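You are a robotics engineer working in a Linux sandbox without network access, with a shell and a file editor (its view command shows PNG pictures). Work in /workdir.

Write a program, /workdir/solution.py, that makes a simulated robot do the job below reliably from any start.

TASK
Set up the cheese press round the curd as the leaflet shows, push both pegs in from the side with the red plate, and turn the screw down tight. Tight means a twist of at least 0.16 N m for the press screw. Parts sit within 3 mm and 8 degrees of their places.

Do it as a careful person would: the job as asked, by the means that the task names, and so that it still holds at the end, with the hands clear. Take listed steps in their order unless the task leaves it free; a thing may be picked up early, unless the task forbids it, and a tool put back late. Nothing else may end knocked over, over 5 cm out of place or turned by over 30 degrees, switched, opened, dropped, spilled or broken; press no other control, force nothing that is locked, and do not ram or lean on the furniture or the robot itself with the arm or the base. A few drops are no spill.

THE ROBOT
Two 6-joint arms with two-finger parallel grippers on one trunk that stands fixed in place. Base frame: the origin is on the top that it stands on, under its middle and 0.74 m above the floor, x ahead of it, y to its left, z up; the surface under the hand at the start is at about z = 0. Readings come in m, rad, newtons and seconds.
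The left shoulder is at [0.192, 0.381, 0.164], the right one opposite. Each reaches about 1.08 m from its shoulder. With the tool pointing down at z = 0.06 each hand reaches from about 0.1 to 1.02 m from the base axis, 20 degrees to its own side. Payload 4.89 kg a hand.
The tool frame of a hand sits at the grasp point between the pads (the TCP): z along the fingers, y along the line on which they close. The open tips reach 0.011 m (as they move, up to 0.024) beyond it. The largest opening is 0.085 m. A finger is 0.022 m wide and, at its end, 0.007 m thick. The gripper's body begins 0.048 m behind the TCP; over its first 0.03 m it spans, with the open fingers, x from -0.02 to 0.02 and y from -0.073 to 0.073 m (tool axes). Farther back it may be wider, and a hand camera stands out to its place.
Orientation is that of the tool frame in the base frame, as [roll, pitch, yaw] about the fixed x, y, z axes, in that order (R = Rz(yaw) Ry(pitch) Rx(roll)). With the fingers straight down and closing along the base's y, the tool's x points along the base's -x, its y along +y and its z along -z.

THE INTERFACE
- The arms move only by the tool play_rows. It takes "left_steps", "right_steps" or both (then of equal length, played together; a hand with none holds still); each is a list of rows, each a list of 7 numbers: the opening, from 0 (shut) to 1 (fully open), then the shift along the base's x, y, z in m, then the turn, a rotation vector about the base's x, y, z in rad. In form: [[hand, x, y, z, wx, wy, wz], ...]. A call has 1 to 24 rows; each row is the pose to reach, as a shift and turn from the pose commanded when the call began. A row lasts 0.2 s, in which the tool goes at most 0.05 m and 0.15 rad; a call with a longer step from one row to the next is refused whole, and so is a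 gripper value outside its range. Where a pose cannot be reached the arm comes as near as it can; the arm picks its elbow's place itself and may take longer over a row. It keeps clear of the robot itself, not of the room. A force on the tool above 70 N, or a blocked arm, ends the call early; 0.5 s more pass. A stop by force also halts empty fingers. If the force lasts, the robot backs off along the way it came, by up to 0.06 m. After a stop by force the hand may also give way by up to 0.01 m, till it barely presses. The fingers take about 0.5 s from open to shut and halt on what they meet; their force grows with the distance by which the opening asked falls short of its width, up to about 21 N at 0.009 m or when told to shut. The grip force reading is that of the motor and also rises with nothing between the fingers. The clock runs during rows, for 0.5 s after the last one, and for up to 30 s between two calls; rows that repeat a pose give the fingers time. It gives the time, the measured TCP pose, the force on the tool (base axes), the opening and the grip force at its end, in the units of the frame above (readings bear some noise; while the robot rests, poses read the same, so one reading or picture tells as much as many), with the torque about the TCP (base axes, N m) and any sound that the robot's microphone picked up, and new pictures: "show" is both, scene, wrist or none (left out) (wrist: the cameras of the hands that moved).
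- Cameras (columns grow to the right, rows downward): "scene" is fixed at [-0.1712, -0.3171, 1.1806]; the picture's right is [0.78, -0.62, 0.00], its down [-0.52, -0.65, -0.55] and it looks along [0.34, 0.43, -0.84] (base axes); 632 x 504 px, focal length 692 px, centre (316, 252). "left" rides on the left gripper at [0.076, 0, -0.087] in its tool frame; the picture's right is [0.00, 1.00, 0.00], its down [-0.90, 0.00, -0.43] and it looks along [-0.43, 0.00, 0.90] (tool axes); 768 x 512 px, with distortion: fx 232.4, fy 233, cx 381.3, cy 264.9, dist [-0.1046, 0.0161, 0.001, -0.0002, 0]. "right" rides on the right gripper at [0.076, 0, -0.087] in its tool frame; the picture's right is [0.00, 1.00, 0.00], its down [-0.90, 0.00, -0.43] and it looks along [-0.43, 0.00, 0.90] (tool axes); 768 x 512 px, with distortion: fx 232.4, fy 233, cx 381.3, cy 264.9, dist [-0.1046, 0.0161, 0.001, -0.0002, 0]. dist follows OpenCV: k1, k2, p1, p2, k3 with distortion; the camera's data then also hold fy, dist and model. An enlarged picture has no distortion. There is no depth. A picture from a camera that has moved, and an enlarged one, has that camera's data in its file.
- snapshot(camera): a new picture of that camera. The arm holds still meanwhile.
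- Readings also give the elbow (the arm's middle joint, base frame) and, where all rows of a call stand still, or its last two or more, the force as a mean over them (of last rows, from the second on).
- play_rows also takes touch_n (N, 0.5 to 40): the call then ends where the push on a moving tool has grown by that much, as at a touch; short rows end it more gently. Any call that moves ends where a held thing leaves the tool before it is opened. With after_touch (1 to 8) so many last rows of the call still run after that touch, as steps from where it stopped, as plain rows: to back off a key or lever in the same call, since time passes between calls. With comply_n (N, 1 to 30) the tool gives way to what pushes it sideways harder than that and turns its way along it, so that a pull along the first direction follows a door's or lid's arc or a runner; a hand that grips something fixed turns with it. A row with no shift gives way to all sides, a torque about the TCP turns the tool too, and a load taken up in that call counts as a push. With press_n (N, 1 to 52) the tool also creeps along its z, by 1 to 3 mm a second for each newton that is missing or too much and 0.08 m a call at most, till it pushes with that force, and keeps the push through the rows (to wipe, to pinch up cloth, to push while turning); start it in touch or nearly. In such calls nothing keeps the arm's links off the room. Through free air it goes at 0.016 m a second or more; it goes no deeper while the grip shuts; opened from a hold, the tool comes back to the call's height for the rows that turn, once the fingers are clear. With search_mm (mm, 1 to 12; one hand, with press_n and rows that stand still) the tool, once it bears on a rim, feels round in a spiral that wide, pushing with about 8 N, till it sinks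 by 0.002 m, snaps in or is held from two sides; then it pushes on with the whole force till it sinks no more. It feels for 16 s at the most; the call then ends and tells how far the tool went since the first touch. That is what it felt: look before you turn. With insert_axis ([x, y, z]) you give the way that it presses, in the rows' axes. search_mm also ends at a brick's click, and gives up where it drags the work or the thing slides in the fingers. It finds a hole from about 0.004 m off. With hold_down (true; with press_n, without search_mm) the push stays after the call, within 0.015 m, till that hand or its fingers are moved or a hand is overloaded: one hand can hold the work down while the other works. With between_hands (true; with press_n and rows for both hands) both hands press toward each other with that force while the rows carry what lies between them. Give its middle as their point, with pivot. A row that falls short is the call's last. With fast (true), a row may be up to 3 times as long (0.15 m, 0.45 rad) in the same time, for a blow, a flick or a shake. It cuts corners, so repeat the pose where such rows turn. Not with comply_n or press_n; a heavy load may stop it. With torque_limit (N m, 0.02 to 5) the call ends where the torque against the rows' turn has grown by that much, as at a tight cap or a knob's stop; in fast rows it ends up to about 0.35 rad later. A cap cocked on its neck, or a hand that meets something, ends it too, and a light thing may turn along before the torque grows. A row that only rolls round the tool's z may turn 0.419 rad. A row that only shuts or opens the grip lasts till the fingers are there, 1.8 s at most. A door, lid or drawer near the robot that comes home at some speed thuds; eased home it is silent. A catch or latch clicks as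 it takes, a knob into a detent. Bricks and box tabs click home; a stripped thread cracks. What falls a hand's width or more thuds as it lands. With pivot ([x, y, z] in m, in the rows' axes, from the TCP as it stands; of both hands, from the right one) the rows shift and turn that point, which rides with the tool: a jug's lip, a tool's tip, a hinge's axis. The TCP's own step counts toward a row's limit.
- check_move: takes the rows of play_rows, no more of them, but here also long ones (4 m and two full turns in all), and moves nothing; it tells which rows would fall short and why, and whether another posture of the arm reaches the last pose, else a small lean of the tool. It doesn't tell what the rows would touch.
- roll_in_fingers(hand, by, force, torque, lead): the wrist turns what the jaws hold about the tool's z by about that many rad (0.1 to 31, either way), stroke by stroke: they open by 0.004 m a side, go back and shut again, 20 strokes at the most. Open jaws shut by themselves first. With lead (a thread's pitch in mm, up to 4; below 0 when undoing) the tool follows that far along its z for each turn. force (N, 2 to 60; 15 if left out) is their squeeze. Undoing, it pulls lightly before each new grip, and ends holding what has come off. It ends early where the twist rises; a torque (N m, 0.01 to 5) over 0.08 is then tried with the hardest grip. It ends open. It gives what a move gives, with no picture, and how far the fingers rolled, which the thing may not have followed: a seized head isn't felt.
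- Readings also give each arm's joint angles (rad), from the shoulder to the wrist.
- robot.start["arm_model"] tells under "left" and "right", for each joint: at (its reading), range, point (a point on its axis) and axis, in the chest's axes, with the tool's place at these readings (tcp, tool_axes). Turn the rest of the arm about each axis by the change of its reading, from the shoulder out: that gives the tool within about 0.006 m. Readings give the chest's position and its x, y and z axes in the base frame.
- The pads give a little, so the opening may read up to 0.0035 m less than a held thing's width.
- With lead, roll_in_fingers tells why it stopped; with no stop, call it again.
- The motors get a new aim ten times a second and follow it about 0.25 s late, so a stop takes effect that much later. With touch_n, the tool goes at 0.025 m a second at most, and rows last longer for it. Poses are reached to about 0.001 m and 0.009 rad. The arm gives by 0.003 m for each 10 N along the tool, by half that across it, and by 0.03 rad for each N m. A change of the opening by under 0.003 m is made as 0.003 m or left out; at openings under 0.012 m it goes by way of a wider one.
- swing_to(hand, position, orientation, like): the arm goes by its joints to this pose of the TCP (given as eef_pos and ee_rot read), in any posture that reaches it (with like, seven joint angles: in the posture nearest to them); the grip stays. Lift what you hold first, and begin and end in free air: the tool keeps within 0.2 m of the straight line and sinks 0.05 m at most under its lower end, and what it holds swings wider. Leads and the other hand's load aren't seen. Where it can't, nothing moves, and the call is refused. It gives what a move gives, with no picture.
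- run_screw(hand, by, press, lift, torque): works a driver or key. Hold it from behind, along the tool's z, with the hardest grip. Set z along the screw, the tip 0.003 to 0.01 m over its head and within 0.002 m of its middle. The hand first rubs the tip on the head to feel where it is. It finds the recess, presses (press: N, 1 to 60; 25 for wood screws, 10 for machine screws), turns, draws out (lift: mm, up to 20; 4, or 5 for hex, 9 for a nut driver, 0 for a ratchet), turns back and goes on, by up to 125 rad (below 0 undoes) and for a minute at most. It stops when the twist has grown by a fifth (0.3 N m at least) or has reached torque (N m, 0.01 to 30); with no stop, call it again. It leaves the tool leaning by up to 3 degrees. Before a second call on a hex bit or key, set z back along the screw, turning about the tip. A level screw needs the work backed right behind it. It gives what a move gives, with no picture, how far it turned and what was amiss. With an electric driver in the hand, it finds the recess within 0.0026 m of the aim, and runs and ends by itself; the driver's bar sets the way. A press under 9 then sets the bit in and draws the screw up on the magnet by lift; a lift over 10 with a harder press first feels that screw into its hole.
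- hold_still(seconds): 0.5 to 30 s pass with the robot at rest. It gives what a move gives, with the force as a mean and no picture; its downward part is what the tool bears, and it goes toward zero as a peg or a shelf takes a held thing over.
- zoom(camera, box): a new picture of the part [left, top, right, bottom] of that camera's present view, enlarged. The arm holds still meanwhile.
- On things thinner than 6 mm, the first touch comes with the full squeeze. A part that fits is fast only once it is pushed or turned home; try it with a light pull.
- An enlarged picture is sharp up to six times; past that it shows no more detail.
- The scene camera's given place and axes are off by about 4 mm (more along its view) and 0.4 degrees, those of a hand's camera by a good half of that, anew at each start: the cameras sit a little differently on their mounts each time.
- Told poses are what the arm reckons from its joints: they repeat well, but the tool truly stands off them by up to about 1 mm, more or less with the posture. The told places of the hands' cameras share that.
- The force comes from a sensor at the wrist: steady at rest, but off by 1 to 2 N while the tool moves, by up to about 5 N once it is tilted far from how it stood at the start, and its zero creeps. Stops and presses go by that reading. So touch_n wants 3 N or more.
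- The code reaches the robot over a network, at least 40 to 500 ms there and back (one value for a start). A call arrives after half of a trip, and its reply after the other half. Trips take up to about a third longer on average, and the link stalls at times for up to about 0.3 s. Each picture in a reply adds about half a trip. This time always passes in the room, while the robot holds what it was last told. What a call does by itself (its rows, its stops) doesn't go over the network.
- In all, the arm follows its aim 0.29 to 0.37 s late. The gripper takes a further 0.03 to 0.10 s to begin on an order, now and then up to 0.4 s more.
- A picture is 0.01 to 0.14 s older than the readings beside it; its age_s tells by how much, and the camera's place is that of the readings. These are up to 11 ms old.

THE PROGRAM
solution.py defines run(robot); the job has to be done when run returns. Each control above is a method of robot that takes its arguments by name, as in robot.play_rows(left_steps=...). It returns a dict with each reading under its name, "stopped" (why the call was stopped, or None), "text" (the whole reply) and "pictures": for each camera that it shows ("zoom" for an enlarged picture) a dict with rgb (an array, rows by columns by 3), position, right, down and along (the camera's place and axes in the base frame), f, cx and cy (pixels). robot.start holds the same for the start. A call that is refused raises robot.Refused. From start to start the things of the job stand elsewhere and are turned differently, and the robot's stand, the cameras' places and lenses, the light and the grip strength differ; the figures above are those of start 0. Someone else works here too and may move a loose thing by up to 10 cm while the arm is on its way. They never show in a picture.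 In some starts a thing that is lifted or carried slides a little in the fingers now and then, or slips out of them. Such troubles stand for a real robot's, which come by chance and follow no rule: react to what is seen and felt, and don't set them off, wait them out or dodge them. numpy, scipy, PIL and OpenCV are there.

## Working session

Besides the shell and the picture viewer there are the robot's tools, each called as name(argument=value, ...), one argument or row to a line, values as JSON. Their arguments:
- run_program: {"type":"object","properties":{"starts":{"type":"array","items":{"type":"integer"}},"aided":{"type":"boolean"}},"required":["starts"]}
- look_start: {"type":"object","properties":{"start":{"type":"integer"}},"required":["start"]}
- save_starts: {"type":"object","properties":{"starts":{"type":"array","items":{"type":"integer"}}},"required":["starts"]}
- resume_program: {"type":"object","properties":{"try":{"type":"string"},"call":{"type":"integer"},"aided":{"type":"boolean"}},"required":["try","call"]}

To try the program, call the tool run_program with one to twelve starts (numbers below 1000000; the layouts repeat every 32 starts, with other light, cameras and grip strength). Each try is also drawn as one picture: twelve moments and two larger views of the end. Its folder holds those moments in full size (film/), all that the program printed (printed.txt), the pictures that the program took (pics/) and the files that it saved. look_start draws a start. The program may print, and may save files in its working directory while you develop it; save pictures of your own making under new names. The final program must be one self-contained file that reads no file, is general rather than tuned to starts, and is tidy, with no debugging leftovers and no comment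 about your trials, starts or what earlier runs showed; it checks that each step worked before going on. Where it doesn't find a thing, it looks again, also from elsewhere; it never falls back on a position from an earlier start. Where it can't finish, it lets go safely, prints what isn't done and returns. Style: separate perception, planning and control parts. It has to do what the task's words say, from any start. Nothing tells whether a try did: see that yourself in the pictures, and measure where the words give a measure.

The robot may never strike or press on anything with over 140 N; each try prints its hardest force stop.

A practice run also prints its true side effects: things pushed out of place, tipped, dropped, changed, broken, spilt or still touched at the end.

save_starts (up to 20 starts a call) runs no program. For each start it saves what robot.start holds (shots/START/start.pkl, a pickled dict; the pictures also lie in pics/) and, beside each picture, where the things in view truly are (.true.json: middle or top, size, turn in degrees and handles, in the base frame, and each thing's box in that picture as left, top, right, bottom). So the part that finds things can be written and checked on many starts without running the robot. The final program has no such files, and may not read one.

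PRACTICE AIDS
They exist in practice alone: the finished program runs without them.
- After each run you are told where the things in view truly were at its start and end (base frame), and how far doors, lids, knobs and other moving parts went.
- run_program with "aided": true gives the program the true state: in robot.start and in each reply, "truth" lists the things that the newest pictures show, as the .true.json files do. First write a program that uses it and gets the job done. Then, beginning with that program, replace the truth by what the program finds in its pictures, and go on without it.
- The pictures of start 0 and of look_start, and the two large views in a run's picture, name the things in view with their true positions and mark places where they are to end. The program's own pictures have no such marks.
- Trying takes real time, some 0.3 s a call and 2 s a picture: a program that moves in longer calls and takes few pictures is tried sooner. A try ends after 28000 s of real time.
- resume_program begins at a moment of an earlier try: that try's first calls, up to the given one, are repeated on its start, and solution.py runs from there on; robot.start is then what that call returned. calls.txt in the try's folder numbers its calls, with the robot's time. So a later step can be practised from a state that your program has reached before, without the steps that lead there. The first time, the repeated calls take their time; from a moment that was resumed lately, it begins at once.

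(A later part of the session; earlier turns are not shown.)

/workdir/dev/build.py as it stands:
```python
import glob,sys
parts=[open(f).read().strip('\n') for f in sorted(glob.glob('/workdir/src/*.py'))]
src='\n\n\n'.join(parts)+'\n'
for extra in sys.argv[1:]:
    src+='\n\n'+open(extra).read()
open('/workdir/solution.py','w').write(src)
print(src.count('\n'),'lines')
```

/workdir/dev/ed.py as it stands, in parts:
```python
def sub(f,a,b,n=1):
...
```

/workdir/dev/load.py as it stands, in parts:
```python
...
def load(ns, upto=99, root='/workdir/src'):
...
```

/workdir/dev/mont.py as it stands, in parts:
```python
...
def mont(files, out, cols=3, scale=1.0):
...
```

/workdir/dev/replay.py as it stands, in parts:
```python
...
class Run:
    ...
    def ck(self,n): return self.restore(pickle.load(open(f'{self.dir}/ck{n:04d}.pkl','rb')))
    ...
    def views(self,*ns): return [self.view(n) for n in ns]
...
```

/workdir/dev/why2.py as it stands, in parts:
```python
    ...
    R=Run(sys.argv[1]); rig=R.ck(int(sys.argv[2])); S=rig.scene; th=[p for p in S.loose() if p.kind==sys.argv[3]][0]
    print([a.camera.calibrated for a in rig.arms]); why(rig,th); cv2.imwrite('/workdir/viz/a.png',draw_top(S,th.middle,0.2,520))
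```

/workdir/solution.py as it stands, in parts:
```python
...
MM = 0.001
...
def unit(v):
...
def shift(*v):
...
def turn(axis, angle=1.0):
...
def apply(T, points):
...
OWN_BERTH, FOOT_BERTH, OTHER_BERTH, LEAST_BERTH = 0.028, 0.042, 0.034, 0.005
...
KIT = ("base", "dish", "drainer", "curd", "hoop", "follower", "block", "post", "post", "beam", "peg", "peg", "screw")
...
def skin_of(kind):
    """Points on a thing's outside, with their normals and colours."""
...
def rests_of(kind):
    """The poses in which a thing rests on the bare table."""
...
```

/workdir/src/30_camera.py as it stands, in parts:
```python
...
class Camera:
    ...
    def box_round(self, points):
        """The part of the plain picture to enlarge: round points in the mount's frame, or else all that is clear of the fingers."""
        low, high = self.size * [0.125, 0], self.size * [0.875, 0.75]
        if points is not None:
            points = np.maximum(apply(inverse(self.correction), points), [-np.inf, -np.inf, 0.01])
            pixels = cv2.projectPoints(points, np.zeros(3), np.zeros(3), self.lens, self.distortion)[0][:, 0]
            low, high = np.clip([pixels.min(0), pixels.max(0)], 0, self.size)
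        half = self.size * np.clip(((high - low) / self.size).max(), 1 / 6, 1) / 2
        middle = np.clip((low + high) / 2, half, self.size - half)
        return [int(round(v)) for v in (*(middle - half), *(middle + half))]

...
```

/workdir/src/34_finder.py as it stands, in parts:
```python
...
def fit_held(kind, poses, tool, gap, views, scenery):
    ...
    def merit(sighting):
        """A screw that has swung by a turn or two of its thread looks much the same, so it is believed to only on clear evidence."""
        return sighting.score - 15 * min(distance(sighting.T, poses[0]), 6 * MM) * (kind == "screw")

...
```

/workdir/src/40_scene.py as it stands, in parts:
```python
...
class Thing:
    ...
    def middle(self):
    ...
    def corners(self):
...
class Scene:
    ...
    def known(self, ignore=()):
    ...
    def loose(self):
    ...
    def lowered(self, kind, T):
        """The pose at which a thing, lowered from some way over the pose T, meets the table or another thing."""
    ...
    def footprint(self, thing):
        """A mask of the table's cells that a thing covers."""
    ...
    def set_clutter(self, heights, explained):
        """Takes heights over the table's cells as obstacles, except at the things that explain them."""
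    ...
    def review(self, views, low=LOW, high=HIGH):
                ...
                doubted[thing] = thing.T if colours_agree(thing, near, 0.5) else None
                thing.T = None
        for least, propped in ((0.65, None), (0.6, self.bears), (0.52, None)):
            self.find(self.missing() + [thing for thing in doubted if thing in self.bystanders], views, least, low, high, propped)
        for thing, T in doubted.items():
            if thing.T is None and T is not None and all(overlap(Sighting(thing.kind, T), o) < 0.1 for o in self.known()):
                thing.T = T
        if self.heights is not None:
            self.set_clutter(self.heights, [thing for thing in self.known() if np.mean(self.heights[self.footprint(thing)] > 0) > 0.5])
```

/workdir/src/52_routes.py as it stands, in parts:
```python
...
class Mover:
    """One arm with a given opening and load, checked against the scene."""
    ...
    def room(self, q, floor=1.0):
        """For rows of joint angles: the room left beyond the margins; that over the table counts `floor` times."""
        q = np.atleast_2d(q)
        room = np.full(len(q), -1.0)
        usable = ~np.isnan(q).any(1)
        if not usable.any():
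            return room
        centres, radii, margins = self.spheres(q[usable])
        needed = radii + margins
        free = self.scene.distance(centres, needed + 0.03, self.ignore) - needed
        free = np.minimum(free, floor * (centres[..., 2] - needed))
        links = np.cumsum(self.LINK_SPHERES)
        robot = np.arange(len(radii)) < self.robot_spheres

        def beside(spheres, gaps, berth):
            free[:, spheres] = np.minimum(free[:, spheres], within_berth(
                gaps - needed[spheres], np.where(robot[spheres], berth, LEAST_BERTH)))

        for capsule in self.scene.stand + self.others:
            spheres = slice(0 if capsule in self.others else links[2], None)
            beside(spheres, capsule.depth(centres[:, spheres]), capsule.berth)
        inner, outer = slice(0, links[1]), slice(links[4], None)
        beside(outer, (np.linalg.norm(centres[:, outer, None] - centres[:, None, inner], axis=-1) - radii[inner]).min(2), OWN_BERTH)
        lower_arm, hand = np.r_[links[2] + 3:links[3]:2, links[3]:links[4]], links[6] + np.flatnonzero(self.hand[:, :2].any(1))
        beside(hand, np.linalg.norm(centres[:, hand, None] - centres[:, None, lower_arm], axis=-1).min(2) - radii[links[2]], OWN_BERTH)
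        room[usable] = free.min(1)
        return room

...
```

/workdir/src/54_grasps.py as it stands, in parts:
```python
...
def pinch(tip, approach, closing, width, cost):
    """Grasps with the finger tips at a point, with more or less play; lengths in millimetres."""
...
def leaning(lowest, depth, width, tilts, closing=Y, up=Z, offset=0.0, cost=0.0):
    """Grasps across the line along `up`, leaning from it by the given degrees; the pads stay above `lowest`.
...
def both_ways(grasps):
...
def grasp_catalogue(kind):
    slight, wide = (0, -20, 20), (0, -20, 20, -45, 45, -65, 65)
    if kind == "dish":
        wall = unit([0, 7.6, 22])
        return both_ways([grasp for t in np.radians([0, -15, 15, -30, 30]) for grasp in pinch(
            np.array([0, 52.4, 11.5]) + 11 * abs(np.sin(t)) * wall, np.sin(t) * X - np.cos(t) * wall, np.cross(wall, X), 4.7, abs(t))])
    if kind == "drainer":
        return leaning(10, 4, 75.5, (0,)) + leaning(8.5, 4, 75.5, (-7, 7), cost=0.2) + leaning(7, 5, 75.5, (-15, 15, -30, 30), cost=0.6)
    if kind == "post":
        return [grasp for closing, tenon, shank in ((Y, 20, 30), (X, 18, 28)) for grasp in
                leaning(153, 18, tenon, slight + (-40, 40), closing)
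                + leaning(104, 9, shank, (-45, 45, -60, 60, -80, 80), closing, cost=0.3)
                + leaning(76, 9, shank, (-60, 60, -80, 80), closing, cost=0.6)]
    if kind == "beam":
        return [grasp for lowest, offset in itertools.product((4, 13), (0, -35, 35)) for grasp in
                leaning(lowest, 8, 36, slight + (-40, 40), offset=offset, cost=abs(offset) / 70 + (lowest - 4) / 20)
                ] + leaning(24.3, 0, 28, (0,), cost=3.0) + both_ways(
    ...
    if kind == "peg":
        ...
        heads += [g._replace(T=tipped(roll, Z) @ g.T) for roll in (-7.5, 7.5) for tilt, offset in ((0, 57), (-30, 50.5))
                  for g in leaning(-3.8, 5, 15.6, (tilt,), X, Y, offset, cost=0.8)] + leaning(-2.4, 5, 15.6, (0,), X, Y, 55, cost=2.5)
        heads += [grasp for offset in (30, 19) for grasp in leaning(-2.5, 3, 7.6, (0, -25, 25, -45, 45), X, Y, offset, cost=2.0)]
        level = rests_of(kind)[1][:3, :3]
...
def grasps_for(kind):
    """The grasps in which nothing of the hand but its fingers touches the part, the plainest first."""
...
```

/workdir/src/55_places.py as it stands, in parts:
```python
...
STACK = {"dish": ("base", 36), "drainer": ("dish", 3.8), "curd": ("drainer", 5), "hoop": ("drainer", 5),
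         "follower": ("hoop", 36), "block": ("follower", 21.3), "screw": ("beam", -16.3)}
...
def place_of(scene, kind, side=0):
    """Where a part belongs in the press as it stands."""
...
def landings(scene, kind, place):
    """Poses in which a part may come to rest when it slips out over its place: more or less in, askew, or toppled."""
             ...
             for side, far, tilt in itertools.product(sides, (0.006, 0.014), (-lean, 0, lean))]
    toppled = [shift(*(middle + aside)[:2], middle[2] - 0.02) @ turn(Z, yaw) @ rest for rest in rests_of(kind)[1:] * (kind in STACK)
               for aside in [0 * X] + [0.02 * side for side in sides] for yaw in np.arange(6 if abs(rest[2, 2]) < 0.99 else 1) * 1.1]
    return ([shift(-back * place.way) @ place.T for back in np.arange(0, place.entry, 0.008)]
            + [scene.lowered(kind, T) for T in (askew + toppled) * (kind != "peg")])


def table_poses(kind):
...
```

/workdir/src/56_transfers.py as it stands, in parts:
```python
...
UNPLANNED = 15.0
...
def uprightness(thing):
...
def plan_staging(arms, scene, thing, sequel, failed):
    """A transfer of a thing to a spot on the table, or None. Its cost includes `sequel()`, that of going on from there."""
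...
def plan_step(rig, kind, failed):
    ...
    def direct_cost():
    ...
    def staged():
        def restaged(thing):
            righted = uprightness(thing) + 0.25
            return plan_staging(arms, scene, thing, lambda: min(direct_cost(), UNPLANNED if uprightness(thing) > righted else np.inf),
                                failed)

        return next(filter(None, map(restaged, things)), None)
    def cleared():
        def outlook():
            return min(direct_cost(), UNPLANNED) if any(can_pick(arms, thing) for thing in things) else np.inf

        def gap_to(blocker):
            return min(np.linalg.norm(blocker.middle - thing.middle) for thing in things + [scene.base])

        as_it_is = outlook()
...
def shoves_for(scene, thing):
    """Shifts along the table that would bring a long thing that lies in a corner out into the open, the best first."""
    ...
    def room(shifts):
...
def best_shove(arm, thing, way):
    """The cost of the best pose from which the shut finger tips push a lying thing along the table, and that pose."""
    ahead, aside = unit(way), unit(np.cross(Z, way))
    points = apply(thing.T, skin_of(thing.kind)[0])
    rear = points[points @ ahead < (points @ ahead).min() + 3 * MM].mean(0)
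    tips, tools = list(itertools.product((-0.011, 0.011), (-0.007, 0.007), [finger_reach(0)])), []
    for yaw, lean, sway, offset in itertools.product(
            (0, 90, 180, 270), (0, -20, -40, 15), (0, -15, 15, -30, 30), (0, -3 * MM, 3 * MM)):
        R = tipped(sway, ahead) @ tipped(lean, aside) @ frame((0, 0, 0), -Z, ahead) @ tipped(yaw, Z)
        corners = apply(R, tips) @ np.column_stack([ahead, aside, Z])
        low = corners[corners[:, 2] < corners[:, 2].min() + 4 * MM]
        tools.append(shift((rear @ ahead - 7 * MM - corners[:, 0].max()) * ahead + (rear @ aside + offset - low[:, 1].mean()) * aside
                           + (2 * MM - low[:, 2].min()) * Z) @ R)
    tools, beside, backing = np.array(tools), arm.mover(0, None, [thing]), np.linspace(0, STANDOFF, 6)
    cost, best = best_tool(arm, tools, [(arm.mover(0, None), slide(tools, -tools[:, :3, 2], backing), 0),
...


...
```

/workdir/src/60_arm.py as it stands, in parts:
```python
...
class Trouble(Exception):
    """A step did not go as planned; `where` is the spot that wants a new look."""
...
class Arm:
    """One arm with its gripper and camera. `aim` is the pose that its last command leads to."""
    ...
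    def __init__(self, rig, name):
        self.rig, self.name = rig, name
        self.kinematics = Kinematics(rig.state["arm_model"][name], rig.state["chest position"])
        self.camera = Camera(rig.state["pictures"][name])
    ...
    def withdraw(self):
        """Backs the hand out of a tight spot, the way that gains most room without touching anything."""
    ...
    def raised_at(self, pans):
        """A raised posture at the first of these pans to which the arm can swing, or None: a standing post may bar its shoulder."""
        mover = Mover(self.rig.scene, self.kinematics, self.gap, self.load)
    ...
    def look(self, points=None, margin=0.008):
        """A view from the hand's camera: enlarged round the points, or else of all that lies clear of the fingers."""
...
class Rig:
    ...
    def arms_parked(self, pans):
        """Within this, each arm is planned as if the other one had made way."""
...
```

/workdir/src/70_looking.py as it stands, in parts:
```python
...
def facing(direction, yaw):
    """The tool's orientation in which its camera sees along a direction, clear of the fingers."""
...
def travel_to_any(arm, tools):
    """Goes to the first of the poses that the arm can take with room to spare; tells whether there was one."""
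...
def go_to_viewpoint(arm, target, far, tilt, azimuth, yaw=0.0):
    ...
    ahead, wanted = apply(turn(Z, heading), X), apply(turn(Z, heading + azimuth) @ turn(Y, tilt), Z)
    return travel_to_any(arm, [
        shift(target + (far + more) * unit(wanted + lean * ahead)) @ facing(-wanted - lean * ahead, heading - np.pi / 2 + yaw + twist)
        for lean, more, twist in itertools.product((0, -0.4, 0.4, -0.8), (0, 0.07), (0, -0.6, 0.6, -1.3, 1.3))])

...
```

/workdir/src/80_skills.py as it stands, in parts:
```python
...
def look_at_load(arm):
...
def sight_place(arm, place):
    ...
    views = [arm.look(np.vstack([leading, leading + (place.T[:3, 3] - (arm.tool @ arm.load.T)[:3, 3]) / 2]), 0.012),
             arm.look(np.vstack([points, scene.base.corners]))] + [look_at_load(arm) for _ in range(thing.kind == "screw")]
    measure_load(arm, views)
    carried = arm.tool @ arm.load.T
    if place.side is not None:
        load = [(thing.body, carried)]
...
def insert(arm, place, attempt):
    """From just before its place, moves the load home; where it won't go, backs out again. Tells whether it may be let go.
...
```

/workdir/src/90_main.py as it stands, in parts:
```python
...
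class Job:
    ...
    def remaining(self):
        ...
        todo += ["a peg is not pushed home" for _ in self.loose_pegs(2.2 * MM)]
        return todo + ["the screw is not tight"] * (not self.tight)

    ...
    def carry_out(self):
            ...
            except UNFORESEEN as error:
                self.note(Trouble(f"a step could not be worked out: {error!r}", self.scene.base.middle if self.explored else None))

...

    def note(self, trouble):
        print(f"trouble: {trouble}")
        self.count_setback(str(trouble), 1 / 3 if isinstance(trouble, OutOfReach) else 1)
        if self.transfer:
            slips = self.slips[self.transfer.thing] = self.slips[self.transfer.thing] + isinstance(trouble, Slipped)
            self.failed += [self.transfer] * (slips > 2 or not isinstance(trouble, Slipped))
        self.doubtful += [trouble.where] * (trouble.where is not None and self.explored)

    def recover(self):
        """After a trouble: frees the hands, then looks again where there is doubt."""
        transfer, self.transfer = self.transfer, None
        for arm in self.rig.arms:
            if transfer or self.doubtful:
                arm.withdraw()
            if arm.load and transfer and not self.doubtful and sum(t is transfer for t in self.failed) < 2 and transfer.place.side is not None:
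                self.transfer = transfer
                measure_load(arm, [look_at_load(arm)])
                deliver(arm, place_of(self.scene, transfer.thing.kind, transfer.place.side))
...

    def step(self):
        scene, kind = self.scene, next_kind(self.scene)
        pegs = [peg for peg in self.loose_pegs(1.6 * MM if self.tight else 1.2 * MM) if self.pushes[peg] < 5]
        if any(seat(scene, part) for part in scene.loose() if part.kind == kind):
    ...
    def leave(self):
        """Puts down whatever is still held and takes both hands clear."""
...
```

```bash
cd /workdir; cat > /tmp/e1.py <<'EOF'
exec(open('/workdir/dev/ed.py').read())
sub('src/30_camera.py','''"""The part of the plain picture to enlarge: round points in the mount's frame, or else all that is clear of the fingers."""''','''"""The part of the plain picture to enlarge: round points in the mount's frame, or all that the fingers leave."""''')
sub('src/34_finder.py','''"""A screw that has swung by a turn or two of its thread looks much the same, so it is believed to only on clear evidence."""''','''"""A screw that has swung by a turn or two of its thread looks much the same, so that takes clear evidence."""''')
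sub('src/40_scene.py','''            self.set_clutter(self.heights, [thing for thing in self.known() if np.mean(self.heights[self.footprint(thing)] > 0) > 0.5])''','''            mapped = [thing for thing in self.known() if np.mean(self.heights[self.footprint(thing)] > 0) > 0.5]
            self.set_clutter(self.heights, mapped)''')
sub('src/52_routes.py','''        inner, outer = slice(0, links[1]), slice(links[4], None)
        beside(outer, (np.linalg.norm(centres[:, outer, None] - centres[:, None, inner], axis=-1) - radii[inner]).min(2), OWN_BERTH)
        lower_arm, hand = np.r_[links[2] + 3:links[3]:2, links[3]:links[4]], links[6] + np.flatnonzero(self.hand[:, :2].any(1))
        beside(hand, np.linalg.norm(centres[:, hand, None] - centres[:, None, lower_arm], axis=-1).min(2) - radii[links[2]], OWN_BERTH)
''','''        upper_arm, lower_arm = slice(0, links[1]), np.r_[links[2] + 3:links[3]:2, links[3]:links[4]]
        from_wrist, hand = slice(links[4], None), links[6] + np.flatnonzero(self.hand[:, :2].any(1))
        for outer, inner in ((from_wrist, upper_arm), (hand, lower_arm)):
            apart = np.linalg.norm(centres[:, outer, None] - centres[:, None, inner], axis=-1)
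            beside(outer, (apart - radii[inner]).min(2), OWN_BERTH)
''')
sub('src/52_routes.py','''        room[usable] = free.min(1)''','''        room[usable] = free.min(1)''')
sub('src/54_grasps.py','''        wall = unit([0, 7.6, 22])
        return both_ways([grasp for t in np.radians([0, -15, 15, -30, 30]) for grasp in pinch(
            np.array([0, 52.4, 11.5]) + 11 * abs(np.sin(t)) * wall, np.sin(t) * X - np.cos(t) * wall, np.cross(wall, X), 4.7, abs(t))])''','''        wall, spot = unit([0, 7.6, 22]), np.array([0, 52.4, 11.5])
        return both_ways([grasp for t in np.radians([0, -15, 15, -30, 30]) for grasp in pinch(
            spot + 11 * abs(np.sin(t)) * wall, np.sin(t) * X - np.cos(t) * wall, np.cross(wall, X), 4.7, abs(t))])''')
sub('src/54_grasps.py','''        return leaning(10, 4, 75.5, (0,)) + leaning(8.5, 4, 75.5, (-7, 7), cost=0.2) + leaning(7, 5, 75.5, (-15, 15, -30, 30), cost=0.6)''','''        return (leaning(10, 4, 75.5, (0,)) + leaning(8.5, 4, 75.5, (-7, 7), cost=0.2)
                + leaning(7, 5, 75.5, (-15, 15, -30, 30), cost=0.6))''')
sub('src/54_grasps.py','''X, Y, offset, cost=0.8)] + leaning(-2.4, 5, 15.6, (0,), X, Y, 55, cost=2.5)''','''X, Y, offset, cost=0.8)]
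        heads += leaning(-2.4, 5, 15.6, (0,), X, Y, 55, cost=2.5)''')
sub('src/55_places.py','''    toppled = [shift(*(middle + aside)[:2], middle[2] - 0.02) @ turn(Z, yaw) @ rest for rest in rests_of(kind)[1:] * (kind in STACK)
               for aside in [0 * X] + [0.02 * side for side in sides] for yaw in np.arange(6 if abs(rest[2, 2]) < 0.99 else 1) * 1.1]
    return ([shift(-back * place.way) @ place.T for back in np.arange(0, place.entry, 0.008)]
            + [scene.lowered(kind, T) for T in (askew + toppled) * (kind != "peg")])''','''    toppled = [shift(*(middle + aside)[:2], middle[2] - 0.02) @ turn(Z, yaw) @ rest
               for rest in (rests_of(kind)[1:] if kind in STACK else ())
               for aside in [0 * X] + [0.02 * side for side in sides]
               for yaw in np.arange(6 if abs(rest[2, 2]) < 0.99 else 1) * 1.1]
    part_way = [shift(-back * place.way) @ place.T for back in np.arange(0, place.entry, 0.008)]
    return part_way if kind == "peg" else part_way + [scene.lowered(kind, T) for T in askew + toppled]''')
sub('src/56_transfers.py','''            righted = uprightness(thing) + 0.25
            return plan_staging(arms, scene, thing, lambda: min(direct_cost(), UNPLANNED if uprightness(thing) > righted else np.inf),
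                                failed)
''','''            def outlook():
                return min(direct_cost(), UNPLANNED if uprightness(thing) > righted else np.inf)

            righted = uprightness(thing) + 0.25
            return plan_staging(arms, scene, thing, outlook, failed)
''')
sub('src/56_transfers.py','''    ahead, aside = unit(way), unit(np.cross(Z, way))
    points = apply(thing.T, skin_of(thing.kind)[0])
    rear = points[points @ ahead < (points @ ahead).min() + 3 * MM].mean(0)
''','''    ahead, aside = unit(way), unit(np.cross(Z, way))
    axes = np.array([ahead, aside, Z])
    points = apply(thing.T, skin_of(thing.kind)[0]) @ axes.T
    rear = points[points[:, 0] < points[:, 0].min() + 3 * MM].mean(0)
''')
sub('src/56_transfers.py','''        corners = apply(R, tips) @ np.column_stack([ahead, aside, Z])
        low = corners[corners[:, 2] < corners[:, 2].min() + 4 * MM]
        tools.append(shift((rear @ ahead - 7 * MM - corners[:, 0].max()) * ahead + (rear @ aside + offset - low[:, 1].mean()) * aside
                           + (2 * MM - low[:, 2].min()) * Z) @ R)
''','''        corners = apply(R, tips) @ axes.T
        low = corners[corners[:, 2] < corners[:, 2].min() + 4 * MM]
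        leading = np.array([corners[:, 0].max(), low[:, 1].mean(), low[:, 2].min()])
        tools.append(shift(([rear[0] - 7 * MM, rear[1] + offset, 2 * MM] - leading) @ axes) @ R)
''')
sub('src/60_arm.py','''"""A raised posture at the first of these pans to which the arm can swing, or None: a standing post may bar its shoulder."""''','''"""A raised posture at the first of these pans that the arm can swing to, or None: a post may bar its shoulder."""''')
sub('src/70_looking.py','''    return travel_to_any(arm, [
        shift(target + (far + more) * unit(wanted + lean * ahead)) @ facing(-wanted - lean * ahead, heading - np.pi / 2 + yaw + twist)
        for lean, more, twist in itertools.product((0, -0.4, 0.4, -0.8), (0, 0.07), (0, -0.6, 0.6, -1.3, 1.3))])''','''    sides = [unit(wanted + lean * ahead) for lean in (0, -0.4, 0.4, -0.8)]
    return travel_to_any(arm, [shift(target + (far + more) * side) @ facing(-side, heading - np.pi / 2 + yaw + twist)
                               for side, more, twist in itertools.product(sides, (0, 0.07), (0, -0.6, 0.6, -1.3, 1.3))])''')
sub('src/90_main.py','''                self.note(Trouble(f"a step could not be worked out: {error!r}", self.scene.base.middle if self.explored else None))''','''                where = self.scene.base.middle if self.explored else None
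                self.note(Trouble(f"a step could not be worked out: {error!r}", where))''')
sub('src/90_main.py','''        if self.transfer:
            slips = self.slips[self.transfer.thing] = self.slips[self.transfer.thing] + isinstance(trouble, Slipped)
            self.failed += [self.transfer] * (slips > 2 or not isinstance(trouble, Slipped))
        self.doubtful += [trouble.where] * (trouble.where is not None and self.explored)
''','''        if self.transfer:
            self.slips[self.transfer.thing] += isinstance(trouble, Slipped)
            if self.slips[self.transfer.thing] > 2 or not isinstance(trouble, Slipped):
                self.failed.append(self.transfer)
        if trouble.where is not None and self.explored:
            self.doubtful.append(trouble.where)
''')
sub('src/90_main.py','''    def note(self, trouble):
''','''    def note(self, trouble):
        """Books a trouble. A slip comes by chance, so it tells against a transfer only when it keeps happening."""
''')
sub('src/90_main.py','''        transfer, self.transfer = self.transfer, None
        for arm in self.rig.arms:
            if transfer or self.doubtful:
                arm.withdraw()
            if arm.load and transfer and not self.doubtful and sum(t is transfer for t in self.failed) < 2 and transfer.place.side is not None:
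''','''        transfer, self.transfer = self.transfer, None
        worth_a_retry = transfer and transfer.place.side is not None and sum(t is transfer for t in self.failed) < 2
        for arm in self.rig.arms:
            if transfer or self.doubtful:
                arm.withdraw()
            if arm.load and worth_a_retry and not self.doubtful:
''')
sub('src/90_main.py','''    def step(self):
''','''    def step(self):
        """Does the next thing: a peg that stands out comes before further parts, and tightening comes last."""
''')
sub('src/90_main.py','''        return todo + ["the screw is not tight"] * (not self.tight)''','''        return todo if self.tight else todo + ["the screw is not tight"]''')
sub('src/80_skills.py','''             arm.look(np.vstack([points, scene.base.corners]))] + [look_at_load(arm) for _ in range(thing.kind == "screw")]
''','''             arm.look(np.vstack([points, scene.base.corners]))]
    if thing.kind == "screw":
        views.append(look_at_load(arm))
''')
EOF
cp solution.py /tmp/before_tidy.py; python /tmp/e1.py; python dev/build.py; python /tmp/lint.py; sed -n 66,78p src/52_routes.py
cat > /tmp/t8.py <<'EOF'
# same numbers before and after the tidy-up
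exec(open('/workdir/dev/replay.py').read())
old={}; exec(open('/tmp/before_tidy.py').read(),old)
R=Run('041_start102'); rig=R.ck(388); S=rig.scene; arm=rig.arms[1]
q=np.random.default_rng(1).uniform([-1.5,-0.8,0.5,-1,0.4,-3],[1.5,1.2,2.7,3.5,2.7,3],(600,6))
a=Mover(S,arm.kinematics,0.03).room(q); b=old['Mover'](S,arm.kinematics,0.03).room(q); print('room',np.abs(a-b).max(),(a>0).mean())
for k in set(KIT[1:]): 
    g,h=grasps_for(k),old['grasps_for'](k); assert len(g)==len(h) and all(np.allclose(x.T,y.T) and x.cost==y.cost for x,y in zip(g,h)),k
for k in ('peg','block','post'):
    p=place_of(S,k,1 if k!='block' else 0); print(k,np.abs(np.array(landings(S,k,p))-np.array(old['landings'](S,k,p))).max())
peg=[p for p in S.loose() if p.kind=='peg'][0]; w=shoves_for(S,peg)[0]
with rig.arms_parked(Arm.PARKING): x,y=best_shove(arm,peg,w),old['best_shove'](arm,peg,w); print(x[0],y[0],np.abs(x[1]-y[1]).max())
EOF
python /tmp/t8.py
```

```text
3106 lines
unused arg limbs eye
unused arg limbs spacing
unused arg depth within
max len 130 0 64
                gaps - needed[spheres], np.where(robot[spheres], berth, LEAST_BERTH)))

        for capsule in self.scene.stand + self.others:
            spheres = slice(0 if capsule in self.others else links[2], None)
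            beside(spheres, capsule.depth(centres[:, spheres]), capsule.berth)
        upper_arm, lower_arm = slice(0, links[1]), np.r_[links[2] + 3:links[3]:2, links[3]:links[4]]
        from_wrist, hand = slice(links[4], None), links[6] + np.flatnonzero(self.hand[:, :2].any(1))
        for outer, inner in ((from_wrist, upper_arm), (hand, lower_arm)):
            apart = np.linalg.norm(centres[:, outer, None] - centres[:, None, inner], axis=-1)
            beside(outer, (apart - radii[inner]).min(2), OWN_BERTH)
        room[usable] = free.min(1)
        return room

room 0.0 0.51
peg 0.0
block 0.0
post 0.0
0.8426491857898932 0.8426491857898755 1.1102230246251565e-16
```

```bash
cd /workdir; python dev/build.py; cp solution.py /tmp/final_v1.py; md5sum solution.py
```

```text
3106 lines
8c3f804d2ed95aec7c15acab7c08c252  solution.py
```

run_program(
  starts=[20,21,22,23,24,25,26,27],
)

```text
start 20: the program ran to its end; ended at 1314 s after 543 calls; force stops 0; side effects: none; picture: runs/048_start20/film.png
truly, at the start (base frame, m): cheese press base middle [0.287, 0.052, 0.021], turned -91.0 degrees; press post middle [0.248, -0.216, 0.096], turned 111.0 degrees; locking peg middle [0.112, -0.274, 0.009], turned 112.0 degrees; press post middle [0.224, -0.154, 0.096], turned -30.0 degrees; locking peg middle [0.013, -0.174, 0.006], turned -172.0 degrees; whey dish middle [0.307, 0.264, 0.012], turned -88.0 degrees; round curd middle [0.526, 0.381, 0.018], turned 151.0 degrees; mould hoop middle [0.101, 0.232, 0.026], turned -169.0 degrees; follower middle [0.084, 0.106, 0.017], turned -28.0 degrees; pressure block middle [0.404, -0.036, 0.013], turned -54.0 degrees; cross beam middle [0.18, 0.065, 0.015], turned -90.0 degrees; press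 screw middle [0.304, -0.313, 0.016], turned 168.0 degrees; leaflet middle [0.574, 0.094, 0.133], turned -91.0 degrees; post holder middle [0.395, -0.19, 0.017], turned -90.0 degrees; gingerbread man middle [0.41, -0.395, 0.045], turned -90.0 degrees; curd saucer middle [0.36, 0.385, 0.004], turned -90.0 degrees
truly, at the end (base frame, m): cheese press base middle [0.287, 0.052, 0.021], turned -91.0 degrees; press post middle [0.29, 0.14, 0.107], turned -92.0 degrees; locking peg middle [0.287, 0.139, 0.182], turned -91.0 degrees; press post middle [0.285, -0.036, 0.107], turned 88.0 degrees; locking peg middle [0.281, -0.036, 0.182], turned -91.0 degrees; whey dish middle [0.288, 0.052, 0.048], turned -121.0 degrees; drainer middle [0.288, 0.052, 0.049], turned -67.0 degrees; round curd middle [0.287, 0.052, 0.063], turned 104.0 degrees; mould hoop middle [0.287, 0.052, 0.071], turned 159.0 degrees; follower middle [0.287, 0.052, 0.097], turned -14.0 degrees; pressure block middle [0.287, 0.051, 0.115], turned -56.0 degrees; cross beam middle [0.288, 0.052, 0.169], turned -92.0 degrees; press screw middle [0.288, 0.052, 0.173], turned 158.0 degrees; leaflet middle [0.568, -0.765, 0.133], turned -90.0 degrees; garden board middle [0.33, -0.765, 0.011], turned -90.0 degrees; door gable middle [0.425, -0.525, 0.059], turned -90.0 degrees
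trouble: the peg has to be taken another way
the press is set up, pegged and tight

start 21: the program ran to its end; ended at 1477 s after 607 calls; force stops 0; side effects: none; picture: runs/048_start21/film.png
truly, at the start (base frame, m): cheese press base middle [0.322, -0.084, 0.021], turned -92.0 degrees; press post middle [0.168, -0.191, 0.096], turned 148.0 degrees; locking peg middle [0.349, -0.358, 0.006], turned -3.0 degrees; press post middle [0.573, -0.415, 0.096], turned -82.0 degrees; locking peg middle [0.26, -0.284, 0.006], turned -170.0 degrees; whey dish middle [0.275, 0.132, 0.012], turned 165.0 degrees; drainer middle [0.123, 0.227, 0.009], turned 22.0 degrees; round curd middle [0.323, 0.294, 0.018], turned -70.0 degrees; mould hoop middle [0.403, 0.102, 0.026], turned 5.0 degrees; follower middle [0.332, -0.278, 0.017], turned -12.0 degrees; cross beam middle [0.159, -0.018, 0.015], turned 91.0 degrees; press screw middle [0.468, -0.188, 0.016], turned -1.0 degrees; leaflet middle [0.624, -0.058, 0.133], turned -89.0 degrees; gingerbread man middle [0.46, -0.545, 0.045], turned -90.0 degrees; post holder middle [0.445, -0.34, 0.017], turned -90.0 degrees; yellow lollipop middle [0.355, -0.557, 0.037], turned -90.0 degrees
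truly, at the end (base frame, m): cheese press base middle [0.322, -0.084, 0.021], turned -92.0 degrees; press post middle [0.318, -0.172, 0.107], turned -93.0 degrees; locking peg middle [0.315, -0.172, 0.182], turned -93.0 degrees; press post middle [0.326, 0.004, 0.107], turned -93.0 degrees; locking peg middle [0.323, 0.004, 0.182], turned -93.0 degrees; whey dish middle [0.323, -0.084, 0.048], turned 162.0 degrees; drainer middle [0.323, -0.084, 0.049], turned 124.0 degrees; round curd middle [0.323, -0.083, 0.063], turned -117.0 degrees; mould hoop middle [0.322, -0.084, 0.071], turned -12.0 degrees; follower middle [0.322, -0.084, 0.097], turned 16.0 degrees; pressure block middle [0.323, -0.084, 0.115], turned 39.0 degrees; cross beam middle [0.322, -0.084, 0.169], turned 87.0 degrees; press screw middle [0.322, -0.084, 0.173], turned 82.0 degrees; door gable middle [0.475, -0.675, 0.059], turned -90.0 degrees; side wall middle [0.375, -0.675, 0.038], turned -90.0 degrees; yellow lollipop middle [0.355, -0.557, 0.037], turned -90.0 degrees
truly, parts that move: hall door turns from 0 (shut) to 100 (open) degrees: 69 at the start, 69 to 69 on the way, 69 at the end
trouble: the peg would not go into its place
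the press is set up, pegged and tight

start 22: the program ran to its end; ended at 2167 s after 949 calls; force stops 0; side effects: none; picture: runs/048_start22/film.png
truly, at the start (base frame, m): cheese press base middle [0.377, 0.023, 0.021], turned -3.0 degrees; press post middle [0.32, -0.135, 0.096], turned -57.0 degrees; locking peg middle [0.192, -0.233, 0.006], turned -102.0 degrees; press post middle [0.096, -0.088, 0.014], turned 102.0 degrees; locking peg middle [0.274, -0.27, 0.006], turned -79.0 degrees; whey dish middle [0.264, 0.194, 0.012], turned -79.0 degrees; drainer middle [0.216, 0.382, 0.009], turned -177.0 degrees; round curd middle [0.46, 0.292, 0.021], turned 122.0 degrees; mould hoop middle [0.318, 0.359, 0.026], turned 92.0 degrees; follower middle [0.553, -0.288, 0.017], turned 171.0 degrees; pressure block middle [0.364, -0.347, 0.013], turned -31.0 degrees; cross beam middle [0.182, -0.028, 0.015], turned 97.0 degrees; press screw middle [0.419, -0.128, 0.016], turned 38.0 degrees; leaflet middle [0.616, 0.069, 0.133], turned -90.0 degrees; post holder middle [0.445, -0.29, 0.017], turned -90.0 degrees; curd saucer middle [0.417, 0.232, 0.004], turned -92.0 degrees
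truly, at the end (base frame, m): cheese press base middle [0.377, 0.023, 0.021], turned -3.0 degrees; press post middle [0.29, 0.028, 0.107], turned -3.0 degrees; locking peg middle [0.465, 0.014, 0.182], turned -3.0 degrees; press post middle [0.465, 0.018, 0.107], turned -3.0 degrees; locking peg middle [0.29, 0.025, 0.182], turned -3.0 degrees; whey dish middle [0.378, 0.023, 0.048], turned -81.0 degrees; drainer middle [0.379, 0.022, 0.049], turned -47.0 degrees; round curd middle [0.379, 0.023, 0.063], turned 106.0 degrees; mould hoop middle [0.378, 0.022, 0.071], turned 73.0 degrees; follower middle [0.378, 0.022, 0.097], turned -148.0 degrees; pressure block middle [0.378, 0.023, 0.115], turned 26.0 degrees; cross beam middle [0.378, 0.023, 0.169], turned 177.0 degrees; press screw middle [0.378, 0.023, 0.173], turned 109.0 degrees; door gable middle [0.475, -0.625, 0.059], turned -90.0 degrees; side wall middle [0.375, -0.625, 0.038], turned -90.0 degrees; wall rack middle [0.425, -0.625, 0.009], turned -90.0 degrees
trouble: the hoop would not go into its place
trouble: the hoop would not go into its place
trouble: the hoop would not go into its place
trouble: the hoop would not go into its place
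the press is set up, pegged and tight

start 23: the program ran to its end; ended at 1519 s after 616 calls; force stops 0; side effects: none; picture: runs/048_start23/film.png
truly, at the start (base frame, m): cheese press base middle [0.384, -0.051, 0.021], turned -88.0 degrees; press post middle [0.149, -0.105, 0.096], turned 64.0 degrees; locking peg middle [0.33, -0.439, 0.006], turned 139.0 degrees; press post middle [0.538, -0.357, 0.015], turned 84.0 degrees; whey dish middle [0.134, 0.041, 0.012], turned -112.0 degrees; drainer middle [0.212, 0.392, 0.009], turned -96.0 degrees; round curd middle [0.532, 0.226, 0.018], turned -31.0 degrees; mould hoop middle [0.31, 0.166, 0.026], turned 64.0 degrees; pressure block middle [0.265, -0.304, 0.013], turned -83.0 degrees; cross beam middle [0.249, -0.022, 0.015], turned -91.0 degrees; press screw middle [0.428, -0.427, 0.016], turned -113.0 degrees; leaflet middle [0.58, -0.077, 0.133], turned -89.0 degrees; door gable middle [0.475, -0.625, 0.059], turned -90.0 degrees; gingerbread man middle [0.46, -0.495, 0.045], turned -90.0 degrees; yellow lollipop middle [0.355, -0.507, 0.037], turned -90.0 degrees; side wall middle [0.375, -0.625, 0.038], turned -90.0 degrees
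truly, at the end (base frame, m): cheese press base middle [0.384, -0.051, 0.021], turned -88.0 degrees; press post middle [0.386, -0.139, 0.107], turned 91.0 degrees; locking peg middle [0.377, 0.036, 0.182], turned 91.0 degrees; press post middle [0.382, 0.037, 0.107], turned 92.0 degrees; locking peg middle [0.382, -0.14, 0.182], turned 91.0 degrees; whey dish middle [0.383, -0.052, 0.048], turned -111.0 degrees; drainer middle [0.383, -0.052, 0.049], turned -152.0 degrees; round curd middle [0.381, -0.052, 0.063], turned -50.0 degrees; mould hoop middle [0.383, -0.052, 0.071], turned 32.0 degrees; follower middle [0.384, -0.052, 0.097], turned 68.0 degrees; pressure block middle [0.385, -0.052, 0.115], turned -51.0 degrees; cross beam middle [0.384, -0.052, 0.169], turned -88.0 degrees; press screw middle [0.384, -0.052, 0.173], turned 38.0 degrees; door gable middle [0.475, -0.625, 0.059], turned -90.0 degrees; side wall middle [0.375, -0.625, 0.038], turned -90.0 degrees; wall rack middle [0.425, -0.625, 0.009], turned -90.0 degrees
trouble: the peg does not seem to sit right
the press is set up, pegged and tight

start 24: the program ran to its end; ended at 1207 s after 565 calls; force stops 0; side effects: none; picture: runs/048_start24/film.png
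truly, at the start (base frame, m): cheese press base middle [0.374, 0.198, 0.021], turned -95.0 degrees; press post middle [0.356, -0.15, 0.096], turned -36.0 degrees; locking peg middle [0.322, -0.065, 0.006], turned -128.0 degrees; press post middle [0.342, 0.034, 0.096], turned -131.0 degrees; locking peg middle [0.118, -0.128, 0.006], turned -9.0 degrees; whey dish middle [0.255, 0.408, 0.012], turned 79.0 degrees; drainer middle [0.306, 0.696, 0.009], turned 164.0 degrees; round curd middle [0.56, 0.535, 0.018], turned 60.0 degrees; mould hoop middle [0.498, 0.42, 0.026], turned 102.0 degrees; follower middle [0.186, -0.016, 0.017], turned 162.0 degrees; pressure block middle [0.1, 0.283, 0.013], turned 120.0 degrees; cross beam middle [0.23, 0.173, 0.015], turned -82.0 degrees; press screw middle [0.546, -0.172, 0.016], turned 106.0 degrees; curd saucer middle [0.41, 0.535, 0.004], turned -90.0 degrees; post holder middle [0.445, -0.04, 0.017], turned -90.0 degrees; leaflet middle [0.601, 0.128, 0.133], turned -92.0 degrees
truly, at the end (base frame, m): cheese press base middle [0.373, 0.198, 0.021], turned -96.0 degrees; press post middle [0.382, 0.286, 0.107], turned 84.0 degrees; locking peg middle [0.361, 0.111, 0.182], turned -96.0 degrees; press post middle [0.365, 0.111, 0.107], turned -96.0 degrees; locking peg middle [0.379, 0.286, 0.182], turned -96.0 degrees; whey dish middle [0.373, 0.198, 0.048], turned 44.0 degrees; drainer middle [0.373, 0.198, 0.049], turned 77.0 degrees; round curd middle [0.374, 0.198, 0.063], turned 10.0 degrees; mould hoop middle [0.373, 0.199, 0.071], turned 67.0 degrees; follower middle [0.374, 0.199, 0.097], turned -159.0 degrees; pressure block middle [0.374, 0.199, 0.115], turned 145.0 degrees; cross beam middle [0.373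, 0.198, 0.169], turned -96.0 degrees; press screw middle [0.373, 0.198, 0.173], turned 132.0 degrees; garden board middle [0.38, -0.615, 0.011], turned -90.0 degrees; leaflet middle [0.618, -0.615, 0.133], turned -90.0 degrees; curd saucer middle [0.41, 0.535, 0.004], turned -90.0 degrees
trouble: the beam slipped out of the left hand
the press is set up, pegged and tight

start 25: the program ran to its end; ended at 1312 s after 539 calls; force stops 0; side effects: none; picture: runs/048_start25/film.png
truly, at the start (base frame, m): cheese press base middle [0.345, 0.102, 0.021], turned -89.0 degrees; press post middle [0.289, -0.136, 0.096], turned 165.0 degrees; locking peg middle [0.312, -0.062, 0.006], turned 117.0 degrees; press post middle [0.347, -0.124, 0.096], turned 125.0 degrees; locking peg middle [0.194, -0.319, 0.006], turned 168.0 degrees; whey dish middle [0.181, 0.275, 0.012], turned 20.0 degrees; round curd middle [0.369, 0.536, 0.018], turned -164.0 degrees; mould hoop middle [0.415, 0.329, 0.026], turned 1.0 degrees; follower middle [0.572, -0.145, 0.017], turned -133.0 degrees; pressure block middle [0.061, -0.128, 0.013], turned 9.0 degrees; cross beam middle [0.222, 0.05, 0.015], turned -86.0 degrees; press screw middle [0.368, -0.233, 0.016], turned -156.0 degrees; leaflet middle [0.612, 0.155, 0.133], turned -90.0 degrees; post holder middle [0.445, -0.14, 0.017], turned -90.0 degrees; gingerbread man middle [0.46, -0.345, 0.045], turned -90.0 degrees; curd saucer middle [0.41, 0.435, 0.004], turned -90.0 degrees
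truly, at the end (base frame, m): cheese press base middle [0.345, 0.103, 0.021], turned -89.0 degrees; press post middle [0.345, 0.191, 0.107], turned 90.0 degrees; locking peg middle [0.341, 0.19, 0.182], turned -90.0 degrees; press post middle [0.346, 0.014, 0.107], turned 91.0 degrees; locking peg middle [0.342, 0.014, 0.182], turned -89.0 degrees; whey dish middle [0.346, 0.102, 0.048], turned 6.0 degrees; drainer middle [0.346, 0.102, 0.049], turned 12.0 degrees; round curd middle [0.346, 0.103, 0.063], turned 122.0 degrees; mould hoop middle [0.345, 0.102, 0.071], turned -28.0 degrees; follower middle [0.345, 0.102, 0.097], turned -102.0 degrees; pressure block middle [0.345, 0.103, 0.115], turned -5.0 degrees; cross beam middle [0.346, 0.102, 0.169], turned -90.0 degrees; press screw middle [0.346, 0.102, 0.173], turned -159.0 degrees; garden board middle [0.38, -0.715, 0.011], turned -90.0 degrees; leaflet middle [0.618, -0.715, 0.133], turned -90.0 degrees; sugar stick middle [0.224, -0.715, 0.015], turned 0.0 degrees
trouble: the beam slipped out of the left hand
the press is set up, pegged and tight

start 26: the program ran to its end; ended at 1272 s after 585 calls; force stops 0; side effects: none; picture: runs/048_start26/film.png
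truly, at the start (base frame, m): cheese press base middle [0.34, 0.04, 0.021], turned -88.0 degrees; press post middle [0.101, 0.073, 0.096], turned -115.0 degrees; locking peg middle [0.185, -0.107, 0.006], turned -125.0 degrees; press post middle [0.278, -0.154, 0.096], turned -69.0 degrees; locking peg middle [0.134, -0.292, 0.006], turned 140.0 degrees; whey dish middle [0.104, 0.223, 0.012], turned -76.0 degrees; drainer middle [0.241, 0.383, 0.009], turned 134.0 degrees; round curd middle [0.358, 0.502, 0.018], turned 148.0 degrees; mould hoop middle [0.438, 0.218, 0.026], turned -173.0 degrees; follower middle [0.143, 0.007, 0.017], turned -177.0 degrees; pressure block middle [0.466, -0.014, 0.013], turned -117.0 degrees; cross beam middle [0.231, 0.047, 0.015], turned -91.0 degrees; press screw middle [0.597, -0.272, 0.016], turned -55.0 degrees; leaflet middle [0.619, 0.105, 0.133], turned -90.0 degrees; post holder middle [0.445, -0.19, 0.017], turned -90.0 degrees; gingerbread man middle [0.46, -0.395, 0.045], turned -90.0 degrees
truly, at the end (base frame, m): cheese press base middle [0.34, 0.04, 0.021], turned -88.0 degrees; press post middle [0.337, 0.128, 0.107], turned -88.0 degrees; press post middle [0.343, -0.048, 0.107], turned -88.0 degrees; locking peg middle [0.334, 0.128, 0.182], turned -88.0 degrees; whey dish middle [0.34, 0.04, 0.048], turned -103.0 degrees; drainer middle [0.339, 0.04, 0.049], turned -73.0 degrees; round curd middle [0.34, 0.04, 0.063], turned 74.0 degrees; mould hoop middle [0.34, 0.04, 0.071], turned 159.0 degrees; follower middle [0.34, 0.039, 0.097], turned -145.0 degrees; pressure block middle [0.34, 0.04, 0.115], turned -130.0 degrees; cross beam middle [0.34, 0.04, 0.169], turned -88.0 degrees; press screw middle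 [0.34, 0.04, 0.173], turned -11.0 degrees; garden board middle [0.38, -0.765, 0.011], turned -90.0 degrees; leaflet middle [0.618, -0.765, 0.133], turned -90.0 degrees; door gable middle [0.475, -0.525, 0.059], turned -90.0 degrees; side wall middle [0.375, -0.525, 0.038], turned -90.0 degrees
trouble: the follower has to be taken another way
trouble: the post slipped out of the left hand
trouble: the post slipped out of the left hand
the press is set up, pegged and tight

start 27: the program ran to its end; ended at 1182 s after 530 calls; force stops 0; side effects: none; picture: runs/048_start27/film.png
truly, at the start (base frame, m): cheese press base middle [0.337, 0.319, 0.021], turned -91.0 degrees; press post middle [0.53, -0.059, 0.096], turned -80.0 degrees; locking peg middle [0.351, 0.131, 0.006], turned -127.0 degrees; press post middle [0.43, -0.015, 0.096], turned -114.0 degrees; locking peg middle [0.328, 0.022, 0.006], turned 97.0 degrees; whey dish middle [0.209, 0.592, 0.012], turned -95.0 degrees; drainer middle [0.162, 0.751, 0.009], turned -61.0 degrees; round curd middle [0.534, 0.702, 0.018], turned -170.0 degrees; mould hoop middle [0.406, 0.507, 0.026], turned 54.0 degrees; follower middle [0.244, 0.119, 0.017], turned 62.0 degrees; pressure block middle [0.143, 0.067, 0.013], turned 84.0 degrees; cross beam middle [0.203, 0.301, 0.015], turned -96.0 degrees; press screw middle [0.415, 0.084, 0.044], turned -93.0 degrees; post holder middle [0.457, 0.111, 0.017], turned -90.0 degrees; gingerbread man middle [0.46, -0.145, 0.045], turned -90.0 degrees; yellow lollipop middle [0.355, -0.157, 0.037], turned -90.0 degrees
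truly, at the end (base frame, m): cheese press base middle [0.337, 0.319, 0.021], turned -91.0 degrees; press post middle [0.335, 0.231, 0.107], turned -92.0 degrees; locking peg middle [0.337, 0.407, 0.182], turned -92.0 degrees; press post middle [0.34, 0.408, 0.107], turned 89.0 degrees; locking peg middle [0.332, 0.232, 0.182], turned -91.0 degrees; whey dish middle [0.338, 0.32, 0.048], turned -171.0 degrees; drainer middle [0.338, 0.319, 0.049], turned -153.0 degrees; round curd middle [0.338, 0.32, 0.063], turned 158.0 degrees; mould hoop middle [0.338, 0.32, 0.071], turned 23.0 degrees; follower middle [0.338, 0.319, 0.097], turned 106.0 degrees; pressure block middle [0.338, 0.319, 0.115], turned 142.0 degrees; cross beam middle [0.338, 0.32, 0.169], turned -92.0 degrees; press screw middle [0.338, 0.32, 0.173], turned -55.0 degrees; curd saucer middle [0.41, 0.635, 0.004], turned -90.0 degrees; garden board middle [0.38, -0.515, 0.011], turned -90.0 degrees; leaflet middle [0.618, -0.515, 0.133], turned -90.0 degrees
the press is set up, pegged and tight
```

```bash
cd /workdir; for s in 20 21 22 23 24 25 26 27; do ls runs/048_start$s/pics | grep zoom.png | sort -n | tail -8 | tr '\n' ' ' | sed 's/_zoom.png//g'; echo; done
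python - <<'EOF'
import glob,os,cv2,sys,json,numpy as np
sys.path.insert(0,'/workdir/dev'); from mont import mont
fs=[]
for s in range(20,28):
    P=sorted(glob.glob(f'/workdir/runs/048_start{s}/film/11_*.png')); im=cv2.imread(P[0]); 
    # crop round the press using the scene camera's data
    j=json.load(open(f'/workdir/runs/048_start{s}/pics/000_scene.json'))
    B={20:(.287,.052),21:(.322,-.084),22:(.377,.023),23:(.384,-.051),24:(.373,.198),25:(.345,.103),26:(.34,.04),27:(.337,.319)}[s]
    d=np.array([*B,0.11])-j['position']; z=d@j['along']; k=im.shape[1]/632
    u,v=int(k*(j['cx']+j['f']*d@j['right']/z)),int(k*(j['cy']+j['f']*d@j['down']/z)); r=int(85*k)
    c=cv2.resize(im[max(v-r,0):v+r,max(u-r,0):u+r],(380,380),interpolation=cv2.INTER_CUBIC); cv2.putText(c,str(s),(5,25),0,0.8,(0,0,255),2); fs.append(c)
mont(fs,'/workdir/viz/a.png',4)
EOF
```

```text
471 572 573 575 577 581 585 594 
539 638 639 642 646 648 650 658 
886 986 987 989 991 995 998 1007 
553 554 655 656 658 662 664 667 
492 593 594 596 598 602 606 616 
463 567 568 571 573 577 581 589 
513 615 616 618 620 625 628 636 
458 561 562 564 566 571 574 582 
```

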